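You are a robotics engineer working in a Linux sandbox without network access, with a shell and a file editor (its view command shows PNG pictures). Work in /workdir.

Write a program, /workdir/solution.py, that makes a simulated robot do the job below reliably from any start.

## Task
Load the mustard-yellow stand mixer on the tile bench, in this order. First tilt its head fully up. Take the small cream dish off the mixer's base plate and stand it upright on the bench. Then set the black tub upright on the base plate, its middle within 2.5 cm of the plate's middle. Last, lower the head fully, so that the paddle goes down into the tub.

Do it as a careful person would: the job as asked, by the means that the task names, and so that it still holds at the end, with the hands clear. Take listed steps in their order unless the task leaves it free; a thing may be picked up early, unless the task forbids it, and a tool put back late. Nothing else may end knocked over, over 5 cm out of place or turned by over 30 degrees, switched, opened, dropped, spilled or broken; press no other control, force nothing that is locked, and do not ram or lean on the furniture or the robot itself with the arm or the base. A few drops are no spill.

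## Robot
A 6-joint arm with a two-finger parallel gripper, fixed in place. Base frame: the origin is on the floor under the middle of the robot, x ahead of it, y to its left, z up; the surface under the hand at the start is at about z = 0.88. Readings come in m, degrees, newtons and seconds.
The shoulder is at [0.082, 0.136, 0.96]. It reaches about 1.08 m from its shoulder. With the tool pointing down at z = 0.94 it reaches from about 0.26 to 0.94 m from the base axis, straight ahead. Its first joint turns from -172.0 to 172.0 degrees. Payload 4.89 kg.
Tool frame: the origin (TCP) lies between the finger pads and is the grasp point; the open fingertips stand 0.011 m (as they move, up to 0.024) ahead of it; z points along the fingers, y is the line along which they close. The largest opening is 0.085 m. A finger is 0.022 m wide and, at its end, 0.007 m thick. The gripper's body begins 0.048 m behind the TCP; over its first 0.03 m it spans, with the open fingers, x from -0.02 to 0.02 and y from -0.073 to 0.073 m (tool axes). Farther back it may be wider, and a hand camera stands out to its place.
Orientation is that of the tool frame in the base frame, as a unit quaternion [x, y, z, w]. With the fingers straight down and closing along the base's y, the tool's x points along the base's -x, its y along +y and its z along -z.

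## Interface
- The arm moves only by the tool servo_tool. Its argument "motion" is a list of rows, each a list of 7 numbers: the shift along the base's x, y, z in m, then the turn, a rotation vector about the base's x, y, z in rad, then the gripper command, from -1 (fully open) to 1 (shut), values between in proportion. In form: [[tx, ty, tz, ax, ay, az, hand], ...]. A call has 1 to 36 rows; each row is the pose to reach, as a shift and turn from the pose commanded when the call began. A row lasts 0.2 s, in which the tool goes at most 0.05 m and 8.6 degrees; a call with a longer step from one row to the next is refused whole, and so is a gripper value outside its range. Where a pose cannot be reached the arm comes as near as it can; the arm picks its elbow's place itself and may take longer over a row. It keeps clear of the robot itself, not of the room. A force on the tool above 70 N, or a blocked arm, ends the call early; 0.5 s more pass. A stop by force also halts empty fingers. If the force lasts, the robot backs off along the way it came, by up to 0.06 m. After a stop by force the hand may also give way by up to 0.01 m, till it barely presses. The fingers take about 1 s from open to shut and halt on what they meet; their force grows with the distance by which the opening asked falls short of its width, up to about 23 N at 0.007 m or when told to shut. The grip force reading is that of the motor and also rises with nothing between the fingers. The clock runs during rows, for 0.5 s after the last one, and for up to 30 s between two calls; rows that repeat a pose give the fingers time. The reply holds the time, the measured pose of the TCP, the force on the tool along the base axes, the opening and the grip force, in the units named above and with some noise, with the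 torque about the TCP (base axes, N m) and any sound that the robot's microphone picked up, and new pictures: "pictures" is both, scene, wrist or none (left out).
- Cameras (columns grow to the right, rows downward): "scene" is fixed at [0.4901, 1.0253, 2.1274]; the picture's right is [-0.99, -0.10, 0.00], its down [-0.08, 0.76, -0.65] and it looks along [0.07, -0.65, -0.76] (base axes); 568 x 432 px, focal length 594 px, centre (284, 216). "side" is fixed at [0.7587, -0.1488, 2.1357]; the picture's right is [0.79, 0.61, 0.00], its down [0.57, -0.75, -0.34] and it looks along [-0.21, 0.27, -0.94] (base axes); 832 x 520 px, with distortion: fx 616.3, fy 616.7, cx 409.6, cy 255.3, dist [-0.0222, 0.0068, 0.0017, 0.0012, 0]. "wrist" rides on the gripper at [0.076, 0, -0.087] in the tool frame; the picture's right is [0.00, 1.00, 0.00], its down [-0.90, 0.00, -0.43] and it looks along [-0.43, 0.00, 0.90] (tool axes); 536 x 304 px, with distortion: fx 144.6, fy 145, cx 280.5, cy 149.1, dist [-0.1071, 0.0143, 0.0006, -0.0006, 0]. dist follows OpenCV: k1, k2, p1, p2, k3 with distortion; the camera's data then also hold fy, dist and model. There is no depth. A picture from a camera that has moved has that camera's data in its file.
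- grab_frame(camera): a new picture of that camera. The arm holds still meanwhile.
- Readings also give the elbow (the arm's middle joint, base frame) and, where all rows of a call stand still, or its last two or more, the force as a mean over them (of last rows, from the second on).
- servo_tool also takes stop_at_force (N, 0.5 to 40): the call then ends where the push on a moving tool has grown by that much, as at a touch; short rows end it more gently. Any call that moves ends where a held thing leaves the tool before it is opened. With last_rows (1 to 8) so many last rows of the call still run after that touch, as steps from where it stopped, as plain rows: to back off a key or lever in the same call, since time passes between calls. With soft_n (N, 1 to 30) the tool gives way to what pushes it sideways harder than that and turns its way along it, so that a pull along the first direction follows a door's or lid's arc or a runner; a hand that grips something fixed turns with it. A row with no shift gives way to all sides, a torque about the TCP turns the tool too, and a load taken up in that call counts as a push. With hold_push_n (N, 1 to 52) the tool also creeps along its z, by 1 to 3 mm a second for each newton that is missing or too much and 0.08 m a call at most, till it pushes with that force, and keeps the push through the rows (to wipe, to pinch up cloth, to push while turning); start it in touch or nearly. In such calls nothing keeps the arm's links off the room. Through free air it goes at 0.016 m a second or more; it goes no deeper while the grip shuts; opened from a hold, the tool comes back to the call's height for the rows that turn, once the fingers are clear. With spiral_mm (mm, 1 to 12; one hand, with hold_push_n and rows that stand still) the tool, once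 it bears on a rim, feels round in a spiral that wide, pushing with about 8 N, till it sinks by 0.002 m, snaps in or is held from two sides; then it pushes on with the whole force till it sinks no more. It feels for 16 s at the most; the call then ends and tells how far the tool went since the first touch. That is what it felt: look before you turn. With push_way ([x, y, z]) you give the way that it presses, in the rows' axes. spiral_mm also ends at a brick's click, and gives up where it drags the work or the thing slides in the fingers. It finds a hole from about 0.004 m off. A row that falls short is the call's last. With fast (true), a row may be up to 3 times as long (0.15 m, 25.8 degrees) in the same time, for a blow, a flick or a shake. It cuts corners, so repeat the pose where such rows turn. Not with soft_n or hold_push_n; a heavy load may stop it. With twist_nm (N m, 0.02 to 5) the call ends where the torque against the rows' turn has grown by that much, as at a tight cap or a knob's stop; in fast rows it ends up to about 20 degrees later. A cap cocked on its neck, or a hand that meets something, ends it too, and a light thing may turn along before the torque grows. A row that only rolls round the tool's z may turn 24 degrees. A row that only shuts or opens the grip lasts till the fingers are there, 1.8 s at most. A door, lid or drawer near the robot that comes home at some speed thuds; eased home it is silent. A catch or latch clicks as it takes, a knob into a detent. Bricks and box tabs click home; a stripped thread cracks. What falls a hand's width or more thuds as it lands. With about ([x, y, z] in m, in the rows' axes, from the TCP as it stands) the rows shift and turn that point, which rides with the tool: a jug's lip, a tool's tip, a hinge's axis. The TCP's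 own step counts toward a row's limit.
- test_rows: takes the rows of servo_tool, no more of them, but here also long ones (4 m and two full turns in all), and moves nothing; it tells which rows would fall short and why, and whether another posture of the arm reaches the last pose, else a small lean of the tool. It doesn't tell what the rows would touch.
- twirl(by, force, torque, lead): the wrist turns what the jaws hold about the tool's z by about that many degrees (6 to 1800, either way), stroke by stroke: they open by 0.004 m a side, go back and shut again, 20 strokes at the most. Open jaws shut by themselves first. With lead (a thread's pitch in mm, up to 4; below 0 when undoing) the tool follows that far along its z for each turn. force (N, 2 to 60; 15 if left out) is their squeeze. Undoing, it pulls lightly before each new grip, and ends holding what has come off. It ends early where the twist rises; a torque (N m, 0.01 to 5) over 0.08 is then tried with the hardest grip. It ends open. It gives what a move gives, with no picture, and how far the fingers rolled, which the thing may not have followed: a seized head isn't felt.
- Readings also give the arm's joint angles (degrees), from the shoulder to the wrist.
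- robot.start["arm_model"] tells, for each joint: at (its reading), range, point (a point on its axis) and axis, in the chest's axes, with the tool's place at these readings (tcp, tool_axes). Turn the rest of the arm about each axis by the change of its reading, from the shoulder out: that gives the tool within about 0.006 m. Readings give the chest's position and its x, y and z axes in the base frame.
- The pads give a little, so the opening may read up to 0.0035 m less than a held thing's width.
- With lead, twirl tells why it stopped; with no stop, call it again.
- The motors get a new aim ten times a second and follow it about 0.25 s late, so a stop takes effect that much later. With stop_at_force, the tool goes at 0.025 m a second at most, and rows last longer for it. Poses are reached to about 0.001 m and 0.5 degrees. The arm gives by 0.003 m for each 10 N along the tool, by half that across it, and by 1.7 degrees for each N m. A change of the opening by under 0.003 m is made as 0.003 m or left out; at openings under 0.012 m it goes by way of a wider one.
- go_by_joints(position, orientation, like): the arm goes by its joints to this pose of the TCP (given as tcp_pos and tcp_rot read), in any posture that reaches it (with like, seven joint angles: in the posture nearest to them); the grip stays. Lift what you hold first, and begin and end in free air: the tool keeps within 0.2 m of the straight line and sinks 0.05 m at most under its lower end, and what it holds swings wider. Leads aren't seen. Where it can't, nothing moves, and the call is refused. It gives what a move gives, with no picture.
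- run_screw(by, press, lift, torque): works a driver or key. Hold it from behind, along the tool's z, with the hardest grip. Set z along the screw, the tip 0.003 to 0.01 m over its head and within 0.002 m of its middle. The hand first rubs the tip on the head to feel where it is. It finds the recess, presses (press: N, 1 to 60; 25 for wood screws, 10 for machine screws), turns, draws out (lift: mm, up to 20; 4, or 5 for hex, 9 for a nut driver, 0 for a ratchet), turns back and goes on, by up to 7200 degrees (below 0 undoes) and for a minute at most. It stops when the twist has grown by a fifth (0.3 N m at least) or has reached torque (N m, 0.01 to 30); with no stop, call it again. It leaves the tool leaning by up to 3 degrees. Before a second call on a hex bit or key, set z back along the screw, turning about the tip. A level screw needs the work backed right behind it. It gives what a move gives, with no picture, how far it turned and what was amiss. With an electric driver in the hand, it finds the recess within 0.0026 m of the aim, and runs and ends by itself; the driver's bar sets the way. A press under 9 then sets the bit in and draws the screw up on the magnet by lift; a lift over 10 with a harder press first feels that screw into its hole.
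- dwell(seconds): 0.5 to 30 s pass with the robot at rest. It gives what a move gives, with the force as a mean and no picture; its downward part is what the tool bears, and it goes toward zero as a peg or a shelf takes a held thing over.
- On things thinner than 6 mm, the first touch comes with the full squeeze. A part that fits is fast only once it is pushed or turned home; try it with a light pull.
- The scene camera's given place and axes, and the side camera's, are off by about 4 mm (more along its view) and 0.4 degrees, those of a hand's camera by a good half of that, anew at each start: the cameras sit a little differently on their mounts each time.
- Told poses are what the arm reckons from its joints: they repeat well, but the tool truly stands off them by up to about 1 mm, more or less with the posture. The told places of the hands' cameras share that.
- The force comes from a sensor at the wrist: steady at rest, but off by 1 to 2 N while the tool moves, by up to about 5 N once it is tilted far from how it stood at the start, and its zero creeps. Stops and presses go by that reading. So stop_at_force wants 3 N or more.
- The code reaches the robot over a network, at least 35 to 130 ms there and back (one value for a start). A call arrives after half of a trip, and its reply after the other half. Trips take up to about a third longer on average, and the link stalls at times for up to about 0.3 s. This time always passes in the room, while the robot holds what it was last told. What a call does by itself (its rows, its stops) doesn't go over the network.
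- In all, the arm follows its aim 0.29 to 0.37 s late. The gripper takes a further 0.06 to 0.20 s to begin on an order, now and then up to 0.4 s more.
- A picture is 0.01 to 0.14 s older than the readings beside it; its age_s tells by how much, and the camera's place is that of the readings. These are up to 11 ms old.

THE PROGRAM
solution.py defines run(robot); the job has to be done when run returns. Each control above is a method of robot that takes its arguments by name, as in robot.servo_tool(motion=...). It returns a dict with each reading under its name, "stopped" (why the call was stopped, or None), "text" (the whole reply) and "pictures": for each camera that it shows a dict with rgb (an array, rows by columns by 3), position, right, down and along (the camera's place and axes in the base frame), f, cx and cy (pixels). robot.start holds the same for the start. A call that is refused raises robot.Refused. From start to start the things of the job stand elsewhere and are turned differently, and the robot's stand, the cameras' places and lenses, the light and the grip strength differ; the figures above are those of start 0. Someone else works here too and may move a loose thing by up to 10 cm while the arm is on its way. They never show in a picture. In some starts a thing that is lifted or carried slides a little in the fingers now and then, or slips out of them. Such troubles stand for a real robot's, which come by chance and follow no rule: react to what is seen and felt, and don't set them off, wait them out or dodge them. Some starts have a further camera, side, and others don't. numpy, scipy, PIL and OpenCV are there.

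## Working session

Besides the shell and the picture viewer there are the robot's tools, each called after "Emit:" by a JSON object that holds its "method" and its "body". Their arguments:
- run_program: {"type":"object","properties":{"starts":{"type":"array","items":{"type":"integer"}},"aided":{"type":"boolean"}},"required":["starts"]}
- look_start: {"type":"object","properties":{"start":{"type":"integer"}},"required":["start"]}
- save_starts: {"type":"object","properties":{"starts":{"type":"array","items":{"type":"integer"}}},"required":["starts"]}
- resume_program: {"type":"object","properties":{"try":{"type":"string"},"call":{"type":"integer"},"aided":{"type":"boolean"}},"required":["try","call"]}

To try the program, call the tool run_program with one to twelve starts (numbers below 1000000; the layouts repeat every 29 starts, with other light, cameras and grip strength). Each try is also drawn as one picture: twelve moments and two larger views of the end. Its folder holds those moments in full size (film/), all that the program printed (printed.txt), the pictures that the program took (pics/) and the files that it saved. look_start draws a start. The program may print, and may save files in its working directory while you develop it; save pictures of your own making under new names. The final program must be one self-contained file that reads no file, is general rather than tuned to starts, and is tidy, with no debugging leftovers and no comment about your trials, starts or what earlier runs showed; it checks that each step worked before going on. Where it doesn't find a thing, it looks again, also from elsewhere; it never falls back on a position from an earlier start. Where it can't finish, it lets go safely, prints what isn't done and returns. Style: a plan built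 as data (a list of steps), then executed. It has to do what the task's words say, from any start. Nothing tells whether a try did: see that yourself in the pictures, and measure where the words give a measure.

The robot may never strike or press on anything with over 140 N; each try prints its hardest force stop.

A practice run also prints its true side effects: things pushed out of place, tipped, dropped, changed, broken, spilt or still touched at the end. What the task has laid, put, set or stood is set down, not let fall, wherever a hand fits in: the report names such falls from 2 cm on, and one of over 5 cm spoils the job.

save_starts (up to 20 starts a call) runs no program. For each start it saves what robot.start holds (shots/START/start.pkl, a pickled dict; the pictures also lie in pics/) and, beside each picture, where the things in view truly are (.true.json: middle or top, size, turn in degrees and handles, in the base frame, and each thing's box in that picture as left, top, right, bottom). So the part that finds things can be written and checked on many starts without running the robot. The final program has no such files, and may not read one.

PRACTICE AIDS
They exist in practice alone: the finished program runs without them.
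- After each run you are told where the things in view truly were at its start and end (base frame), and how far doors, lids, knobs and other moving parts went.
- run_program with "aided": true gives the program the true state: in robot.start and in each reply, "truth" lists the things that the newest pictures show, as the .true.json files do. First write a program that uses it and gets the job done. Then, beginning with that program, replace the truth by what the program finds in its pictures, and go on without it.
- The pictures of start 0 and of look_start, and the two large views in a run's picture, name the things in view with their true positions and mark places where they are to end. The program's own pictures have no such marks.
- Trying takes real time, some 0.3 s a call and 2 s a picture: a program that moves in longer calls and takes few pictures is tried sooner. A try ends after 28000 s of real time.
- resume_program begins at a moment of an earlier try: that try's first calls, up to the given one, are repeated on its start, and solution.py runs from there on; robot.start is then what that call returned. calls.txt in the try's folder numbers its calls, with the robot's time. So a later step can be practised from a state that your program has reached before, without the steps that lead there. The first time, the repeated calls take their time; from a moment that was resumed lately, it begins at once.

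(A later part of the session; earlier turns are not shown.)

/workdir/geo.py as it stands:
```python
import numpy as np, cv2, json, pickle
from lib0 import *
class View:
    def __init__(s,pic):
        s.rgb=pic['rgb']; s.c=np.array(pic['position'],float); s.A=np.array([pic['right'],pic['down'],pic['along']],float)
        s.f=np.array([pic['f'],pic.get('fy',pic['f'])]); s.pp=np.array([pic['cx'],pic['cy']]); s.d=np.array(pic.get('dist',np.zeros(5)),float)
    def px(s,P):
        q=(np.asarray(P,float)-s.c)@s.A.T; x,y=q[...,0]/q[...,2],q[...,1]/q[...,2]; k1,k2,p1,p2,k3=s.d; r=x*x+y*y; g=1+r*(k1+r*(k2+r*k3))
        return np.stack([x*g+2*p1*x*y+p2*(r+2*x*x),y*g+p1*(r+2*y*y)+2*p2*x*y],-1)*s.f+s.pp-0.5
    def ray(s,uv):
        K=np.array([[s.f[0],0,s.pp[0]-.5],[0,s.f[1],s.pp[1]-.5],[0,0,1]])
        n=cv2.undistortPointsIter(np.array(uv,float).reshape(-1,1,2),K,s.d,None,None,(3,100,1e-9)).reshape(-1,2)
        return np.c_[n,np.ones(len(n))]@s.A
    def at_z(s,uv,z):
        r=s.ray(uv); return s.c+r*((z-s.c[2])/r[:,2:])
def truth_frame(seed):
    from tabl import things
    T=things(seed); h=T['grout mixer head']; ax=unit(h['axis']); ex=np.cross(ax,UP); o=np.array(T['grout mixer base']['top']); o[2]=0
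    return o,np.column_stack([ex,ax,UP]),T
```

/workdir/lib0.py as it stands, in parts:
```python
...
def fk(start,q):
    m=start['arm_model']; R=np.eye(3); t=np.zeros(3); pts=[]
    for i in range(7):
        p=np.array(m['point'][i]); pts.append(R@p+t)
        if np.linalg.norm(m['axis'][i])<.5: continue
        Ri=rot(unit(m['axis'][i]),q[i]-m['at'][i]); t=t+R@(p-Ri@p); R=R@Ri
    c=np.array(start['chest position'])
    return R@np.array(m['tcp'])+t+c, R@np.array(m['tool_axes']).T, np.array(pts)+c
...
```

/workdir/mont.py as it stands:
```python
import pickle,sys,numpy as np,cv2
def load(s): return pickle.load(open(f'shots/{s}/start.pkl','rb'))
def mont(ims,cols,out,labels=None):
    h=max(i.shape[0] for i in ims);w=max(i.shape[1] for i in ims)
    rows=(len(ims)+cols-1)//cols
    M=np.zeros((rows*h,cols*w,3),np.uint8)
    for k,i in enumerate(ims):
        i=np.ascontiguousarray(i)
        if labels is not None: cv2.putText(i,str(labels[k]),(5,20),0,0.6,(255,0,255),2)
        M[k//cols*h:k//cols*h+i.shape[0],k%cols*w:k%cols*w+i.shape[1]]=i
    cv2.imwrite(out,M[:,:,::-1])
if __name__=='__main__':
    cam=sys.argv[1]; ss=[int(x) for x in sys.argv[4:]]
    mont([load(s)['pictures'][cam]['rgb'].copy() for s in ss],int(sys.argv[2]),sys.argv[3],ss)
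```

View /workdir/v/a.png

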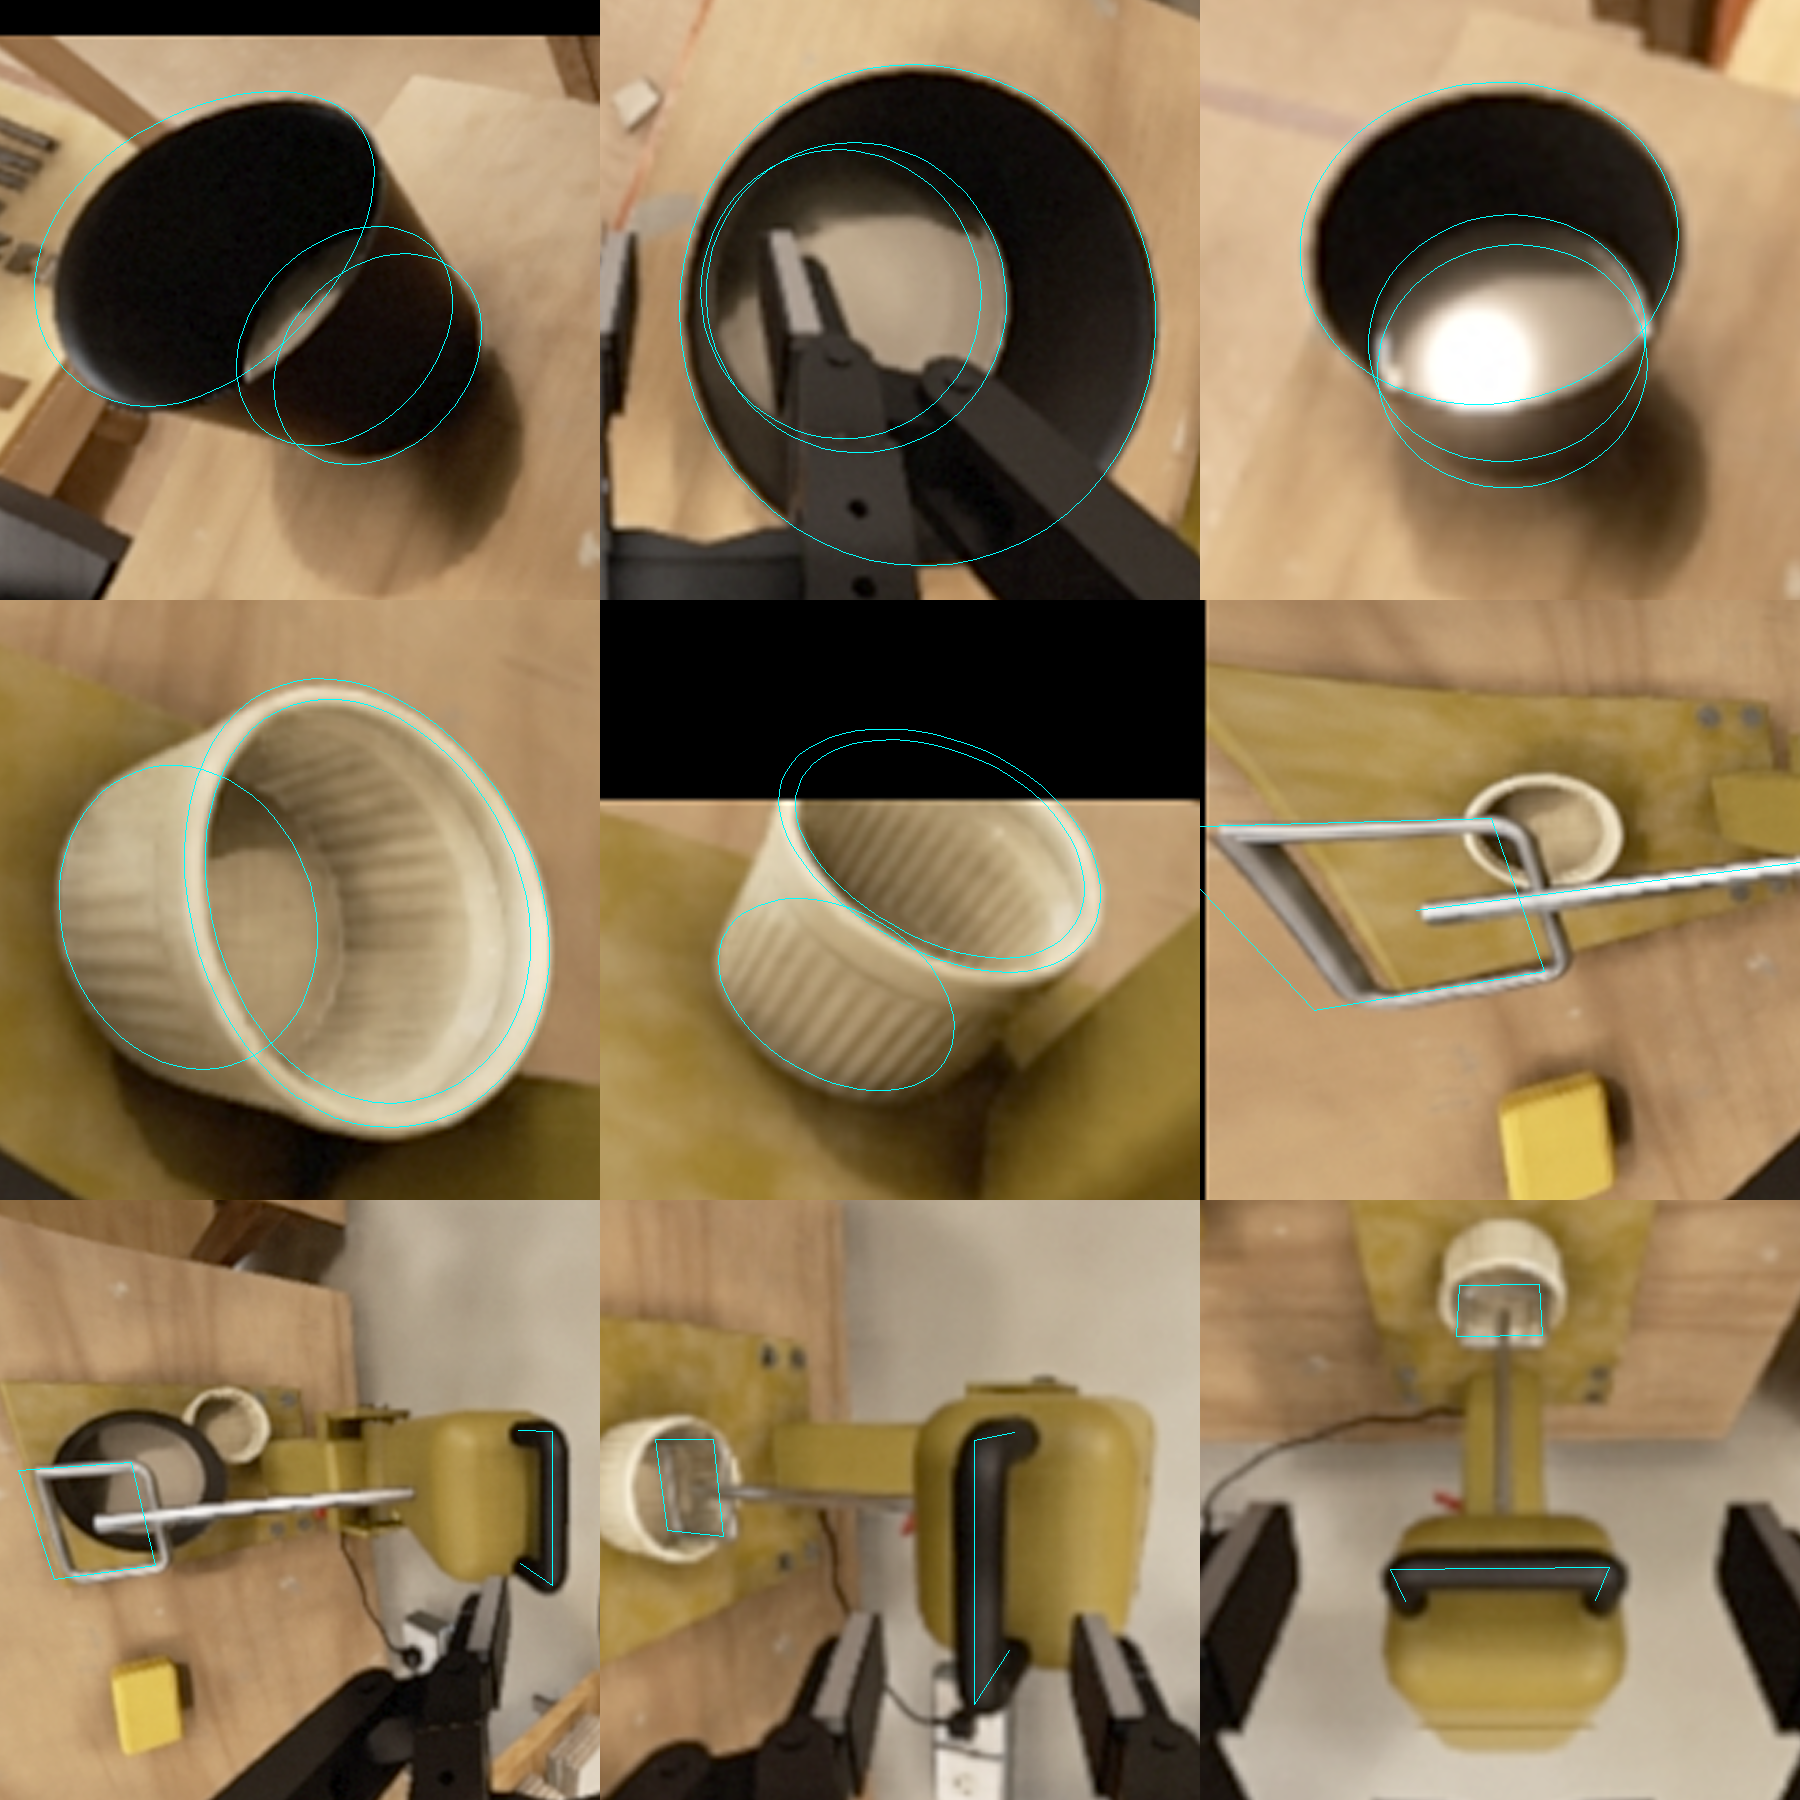

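```bash
mkdir -p /workdir/src; cd /workdir/src; cat > a_geometry.py <<'E'
"""Load the stand mixer: head up, dish off the plate, tub on the plate, head down.

The mixer, the dish and the tub are found by laying their outlines onto the pictures. Moves are
chosen against a model of the arm and of what stands on the bench. Lengths are in metres and
angles in degrees. Mixer axes: the origin is under the paddle, x points to the hinge, z is height.
"""
from dataclasses import dataclass, replace
from functools import cached_property
from itertools import product

import cv2
import numpy as np
from scipy import ndimage
from scipy.spatial.transform import Rotation

X, Y, UP = np.eye(3)
BENCH = 0.88
PLATE_TOP = 0.90
HINGE = np.array([0.19, 0.0, 1.13])
HANDLE = np.array([-0.11, 0.0, 1.18])
HEAD_DOWN, HEAD_UP = 0.0, 65.0

# name, low corner, high corner, edge radius, colour of its outline, tilts with the head
MIXER_PARTS = [
    ("plate", (-0.100, -0.110, BENCH), (0.200, 0.110, PLATE_TOP), 0.002, "mustard", False),
    ("column", (0.130, -0.033, PLATE_TOP), (0.195, 0.033, 1.100), 0.008, "mustard", False),
    ("yoke", (0.145, -0.072, 1.085), (0.220, 0.072, 1.160), 0.002, None, False),
    ("switch", (0.130, -0.075, 0.990), (0.190, -0.030, 1.070), 0.005, None, False),
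    ("head", (-0.070, -0.055, 1.135), (0.175, 0.055, 1.225), 0.025, "mustard", True),
    ("handle", (-0.118, -0.046, 1.172), (-0.102, 0.046, 1.188), 0.008, "black", True),
    ("left post", (-0.112, 0.032, 1.172), (-0.060, 0.048, 1.188), 0.008, None, True),
    ("right post", (-0.112, -0.048, 1.172), (-0.060, -0.032, 1.188), 0.008, None, True),
    ("shaft", (-0.004, -0.004, 0.950), (0.004, 0.004, 1.135), 0.004, None, True),
    ("paddle", (-0.004, -0.034, 0.928), (0.004, 0.034, 0.982), 0.004, None, True),
]
# Room that the arm stays out of, in mixer axes: the wall behind it and the shelves beside it.
KEEP_OUT = [((0.27, -1.0, BENCH), (0.5, 1.0, 2.0)), ((0.03, -1.0, 1.28), (0.5, -0.20, 2.0))]


class Trouble(Exception):
    """A step did not work."""


# ---------------------------------------------------------------- geometry

def length(v):
    return np.sqrt((v * v).sum(-1))


def unit(v):
    return v / np.maximum(length(v), 1e-12)[..., None]


def turn(axis, degrees):
    """Rotation matrix about a unit axis; a stack of them for an array of angles."""
    return Rotation.from_rotvec(np.radians(degrees)[..., None] * axis).as_matrix()


def angle_between(a, b):
    return np.degrees(np.arctan2(length(np.cross(a, b)), (a * b).sum(-1)))


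def circle(count):
    angles = np.linspace(0, 2 * np.pi, count, endpoint=False)
    return np.column_stack([np.cos(angles), np.sin(angles), np.zeros(count)])


def box_distance(excess):
    """Signed distance from how far points lie beyond each pair of faces."""
    return length(np.maximum(excess, 0)) + np.minimum(excess.max(-1), 0)


def slab(start, rays, low, high):
    """Ranges along rays that lie between low and high."""
    rays = np.where(np.abs(rays) < 1e-9, 1e-9, rays)
    a, b = (low - start) / rays, (high - start) / rays
    return np.minimum(a, b), np.maximum(a, b)


BALL = np.vstack([circle(24) * np.cos(a) + UP * np.sin(a) for a in np.radians(range(-90, 91, 15))])
CORNERS = np.array(list(product((-1, 1), repeat=3)))


@dataclass(frozen=True, eq=False)
class Block:
    """A box with rounded edges."""
    origin: np.ndarray
    axes: np.ndarray
    low: tuple
    high: tuple
    radius: float = 0.0
    colour: str = None

    def distance(self, points):
        local = (points - self.origin) @ self.axes
        return box_distance(np.maximum(self.low - local, local - self.high) + self.radius) - self.radius

    def entry(self, eye, rays, margin):
        """How far each ray goes before it comes within the margin; infinite for a miss."""
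        near, far = slab((eye - self.origin) @ self.axes, rays @ self.axes,
                         np.array(self.low) - margin, np.array(self.high) + margin)
        near, far = near.max(-1), far.min(-1)
        return np.where((near < far) & (far > 0), near, np.inf)

    def surface(self):
        low, high = np.array(self.low) + self.radius, np.array(self.high) - self.radius
        corners = np.where(CORNERS > 0, high, low)
        return (corners[:, None] + self.radius * BALL).reshape(-1, 3) @ self.axes.T + self.origin


@dataclass(frozen=True)
class Kind:
    """Sizes of a round vessel, and how it is pinched by its rim."""
    name: str
    colour: str
    rim: float
    foot: float
    height: float
    wall: float
    pinch_depth: float
    sag: float


DISH = Kind("dish", "cream", rim=0.0445, foot=0.041, height=0.046, wall=0.005, pinch_depth=0.010, sag=0.0)
TUB = Kind("tub", "black", rim=0.0720, foot=0.066, height=0.095, wall=0.004, pinch_depth=0.018, sag=7.0)


@dataclass(frozen=True, eq=False)
class Vessel:
    """A dish or tub; its origin is the middle of its foot."""
    kind: Kind
    origin: np.ndarray
    axes: np.ndarray

    @property
    def colour(self):
        return self.kind.colour

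    @property
    def tilt(self):
        return angle_between(self.axes[:, 2], UP)

    def distance(self, points):
        local, half = (points - self.origin) @ self.axes, self.kind.height / 2
        excess = [length(local[..., :2]) - self.kind.rim, np.abs(local[..., 2] - half) - half]
        return box_distance(np.stack(excess, -1))

    def entry(self, eye, rays, margin):
        start, rays = (eye - self.origin) @ self.axes, rays @ self.axes
        near, far = slab(start[2], rays[..., 2], -margin, self.kind.height + margin)
        a, b = length(rays[..., :2]) ** 2 + 1e-12, rays[..., :2] @ start[:2]
        root = np.sqrt(np.maximum(b * b - a * (start[:2] @ start[:2] - (self.kind.rim + margin) ** 2), 0))
        near, far = np.maximum(near, (-b - root) / a), np.minimum(far, (-b + root) / a)
        return np.where((near < far) & (far > 0), near, np.inf)

    def surface(self):
        ring = circle(72)
        local = np.vstack([ring * self.kind.foot, ring * self.kind.rim + UP * self.kind.height])
        return local @ self.axes.T + self.origin

    def solids(self):
        return [self]

    def moved(self, x=0.0, y=0.0, z=0.0, roll=0.0, pitch=0.0):
        """Shifted, and tilted about the middle of its rim."""
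        axes = turn(X, roll) @ turn(Y, pitch) @ self.axes
        swing = (self.axes[:, 2] - axes[:, 2]) * self.kind.height
        return Vessel(self.kind, self.origin + swing + (x, y, z), axes)


@dataclass(frozen=True, eq=False)
class Mixer:
    origin: np.ndarray
    yaw: float
    tilt: float = HEAD_DOWN

    @cached_property
    def axes(self):
        return turn(UP, self.yaw)

    @cached_property
    def parts(self):
        head_axes = self.axes @ turn(Y, self.tilt)
        frames = {False: (self.origin, self.axes), True: (self.to_base(HINGE) - head_axes @ HINGE, head_axes)}
        return {name: Block(*frames[tilts], low, high, radius, colour)
                for name, low, high, radius, colour, tilts in MIXER_PARTS}

    def solids(self):
        return list(self.parts.values())

    def to_base(self, local):
        return np.asarray(local) @ self.axes.T + self.origin

    def to_local(self, points):
        return (points - self.origin) @ self.axes

    def moved(self, x=0.0, y=0.0, yaw=0.0, tilt=0.0):
        return Mixer(self.origin + (x, y, 0), self.yaw + yaw, self.tilt + tilt)

    def off_plate(self, points):
        """Level distance from the plate's edge, negative over the plate."""
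        plate, local = self.parts["plate"], self.to_local(points)
        return box_distance(np.maximum(plate.low - local, local - plate.high)[..., :2])

    def standing(self, points):
        """The points dropped onto the plate or the bench."""
        return points * (1, 1, 0) + np.where(self.off_plate(points) < 0, PLATE_TOP, BENCH)[..., None] * UP

    def tilt_at(self, handle):
        """The head's tilt that puts its handle at this point."""
        arm, rest = self.to_local(handle) - HINGE, HANDLE - HINGE
        return np.degrees(np.arctan2(arm[2], -arm[0]) - np.arctan2(rest[2], -rest[0]))


# ---------------------------------------------------------------- the arm

def chain(a, b, count):
    """Points from a to b, on a new next-to-last axis."""
    return a[..., None, :] + np.linspace(0, 1, count)[:, None] * (b - a)[..., None, :]


def gripper_balls(width):
    """Rows x, y, z, radius that cover the gripper in tool axes; the pads come first."""
    gap, shut = width / 2, 1 - (width / 0.085) ** 2
    reach = 0.013 * shut
    pads = [(x, gap + 0.004, z + reach, 0.007) for x in (-0.006, 0.006) for z in (0.005, -0.005, -0.015)]
    links = [(x, y, z, 0.012) for x in (-0.008, 0.008) for y, z in [
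        (gap + 0.012, reach - 0.029), (0.6 * gap + 0.012, -0.045), (0.3 * gap + 0.012, -0.060),
        (gap + 0.024, reach - 0.040), (0.6 * gap + 0.038, 0.5 * reach - 0.056),
        (0.2 * gap + 0.052, -0.070), (0.050, -0.088)]]
    fingers = [(x, side * y, z, r) for x, y, z, r in pads + links for side in (-1, 1)]
    body = [(0, 0, -0.100, 0.038), (0, 0, -0.140, 0.045), (0, 0, -0.190, 0.048)]
    camera = [(0.055, 0, -0.125, 0.025), (0.085, 0, -0.105, 0.030)]
    return np.array(fingers + body + camera)


PADS, CAMERA = 12, 2
JOINT_LOW = np.array([-165, -85, 22, -55, 25, -100])
JOINT_HIGH = np.array([165, 100, 152, 245, 155, 160])


class Arm:
    """Closed-form posture of the arm, elbow up, and balls that cover it."""

    def __init__(self, start):
        model = start["arm_model"]
        points, across = np.array(model["point"]), np.array(model["axis"][1])
        level = points - np.outer((points - points[0]) @ across, across)
        self.base = points[0] + start["chest position"]
        self.upper, self.fore = length(level[3] - level[1]), length(level[4] - level[3])
        self.shoulder_offset, self.wrist_offset = (points[[1, 5]] - points[0]) @ across
        self.wrist, self.hand = length(points[6] - points[5]), 0.1 + length(points[6] - model["tcp"])

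    def posture(self, places, turns, width):
        """Joint angles, whether they are in range, ball centres and radii for a stack of poses."""
        tool_x, tool_z = turns[..., 0], turns[..., 2]
        wrist = places - self.hand * tool_z
        out = wrist - self.base
        swing = np.arctan2(out[..., 1], out[..., 0]) - np.arcsin(np.minimum(self.wrist_offset / length(out[..., :2]), 1))
        ahead = np.stack([np.cos(swing), np.sin(swing), 0 * swing], -1)
        across = np.cross(UP, ahead)
        back = unit(np.cross(across, tool_z))
        knuckle = wrist + self.wrist * back
        far, high = ((knuckle - self.base) * ahead).sum(-1), knuckle[..., 2] - self.base[2]
        cosine = (far ** 2 + high ** 2 - self.upper ** 2 - self.fore ** 2) / (2 * self.upper * self.fore)
        bend = np.arccos(np.clip(cosine, -1, 1))
        lift = np.arctan2(far, high) - np.arctan2(self.fore * np.sin(bend), self.upper + self.fore * np.cos(bend))
        nod = lift + bend - np.arctan2(-(back * ahead).sum(-1), -back[..., 2]) + np.pi / 2
        roll = np.arctan2((np.cross(back, tool_x) * tool_z).sum(-1), (back * tool_x).sum(-1))
        joints = np.degrees(np.stack([swing, lift, bend, nod, np.arccos((across * tool_z).sum(-1)), roll], -1))
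        in_range = ((joints > JOINT_LOW) & (joints < JOINT_HIGH)).all(-1)

        elbow = self.base + self.upper * (np.sin(lift)[..., None] * ahead + np.cos(lift)[..., None] * UP)
        aside, fore_end = self.shoulder_offset * across, knuckle - self.wrist_offset * across
        links = [(chain(self.base + aside, elbow + aside, 6), 0.068), (chain(elbow, fore_end, 8), 0.055),
                 (chain(fore_end - 0.02 * across, knuckle - 0.06 * across, 2), 0.055),
                 (chain(knuckle + 0.02 * back, wrist + 0.05 * back, 2), 0.055),
                 (chain(wrist - 0.02 * tool_z, wrist + 0.01 * tool_z, 2), 0.053)]
        gripper = gripper_balls(width)
        hand = places[..., None, :] + gripper[:, :3] @ np.swapaxes(turns, -1, -2)
        centres = np.concatenate([balls for balls, _ in links] + [hand], -2)
        radii = np.concatenate([np.full(balls.shape[-2], r) for balls, r in links] + [gripper[:, 3]])
        return joints, in_range, centres, radii
E
cd /workdir; cat > ov2.py <<'E'
exec(open('src/a_geometry.py').read())
import pickle
from geo import View
from mont import *
S={s['tag']+s['cam']:s for r in ('003','004') for s in pickle.load(open(f'runs/{r}_start0/shots.pkl','rb'))}
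arm=Arm(load(0)); print(vars(arm))
def panel(pic,p,R,w,k,wrist=False):
    v=View(pic); j,ok,C,r=arm.posture(p,R,w)
    im=cv2.resize((255*(v.rgb/255.)**.55).astype(np.uint8),None,fx=k,fy=k,interpolation=cv2.INTER_CUBIC)
    if wrist: C,r=C[20:-4],r[20:-4]
    for c,rr in zip(C,r):
        d=unit(c-v.c); a=unit(np.cross(d,[.3,.2,1])); b=np.cross(d,a); D=length(c-v.c)
        P=c+(circle(30)[:,:1]*a+circle(30)[:,1:2]*b)*rr/np.sqrt(1-(rr/D)**2)
        P=P[(P-v.c)@v.A[2]>0.3*length(P-v.c)]
        if len(P)>2: cv2.polylines(im,[((v.px(P)+.5)*k).round().astype(np.int32)],False,(0,255,0),1)
    return im
ims=[]
for t in ['p30wrist','pre5wrist','rprewrist','rliftwrist']:
    s=S[t]; ims.append(panel(s['pic'],s['p'],s['R'],s['w'],1.7,True))
mont(ims,2,'v/a.png')
ims=[]
for t in ['tcarscene','tcarside','afterscene']:
    s=S[t]; ims.append(panel(s['pic'],s['p'],s['R'],s['w'],1.7)[:730,:960] if 'scene' in t else panel(s['pic'],s['p'],s['R'],s['w'],1.4)[:730,:960])
d=load(2); ims.append(panel(d['pictures']['scene'],np.array(d['tcp_pos']),Rotation.from_quat(d['tcp_rot']).as_matrix(),.085,2.4)[:730,400:1360])
mont(ims,2,'v/b.png')
E
python3 ov2.py
```

```text
{'base': array([0.0601, 0.    , 0.9601]), 'upper': np.float64(0.4250375707598303), 'fore': np.float64(0.3920763782415388), 'shoulder_offset': np.float64(0.13797004), 'wrist_offset': np.float64(0.13399992), 'wrist': np.float64(0.1414131889181487), 'hand': np.float64(0.24200007042251778)}
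```

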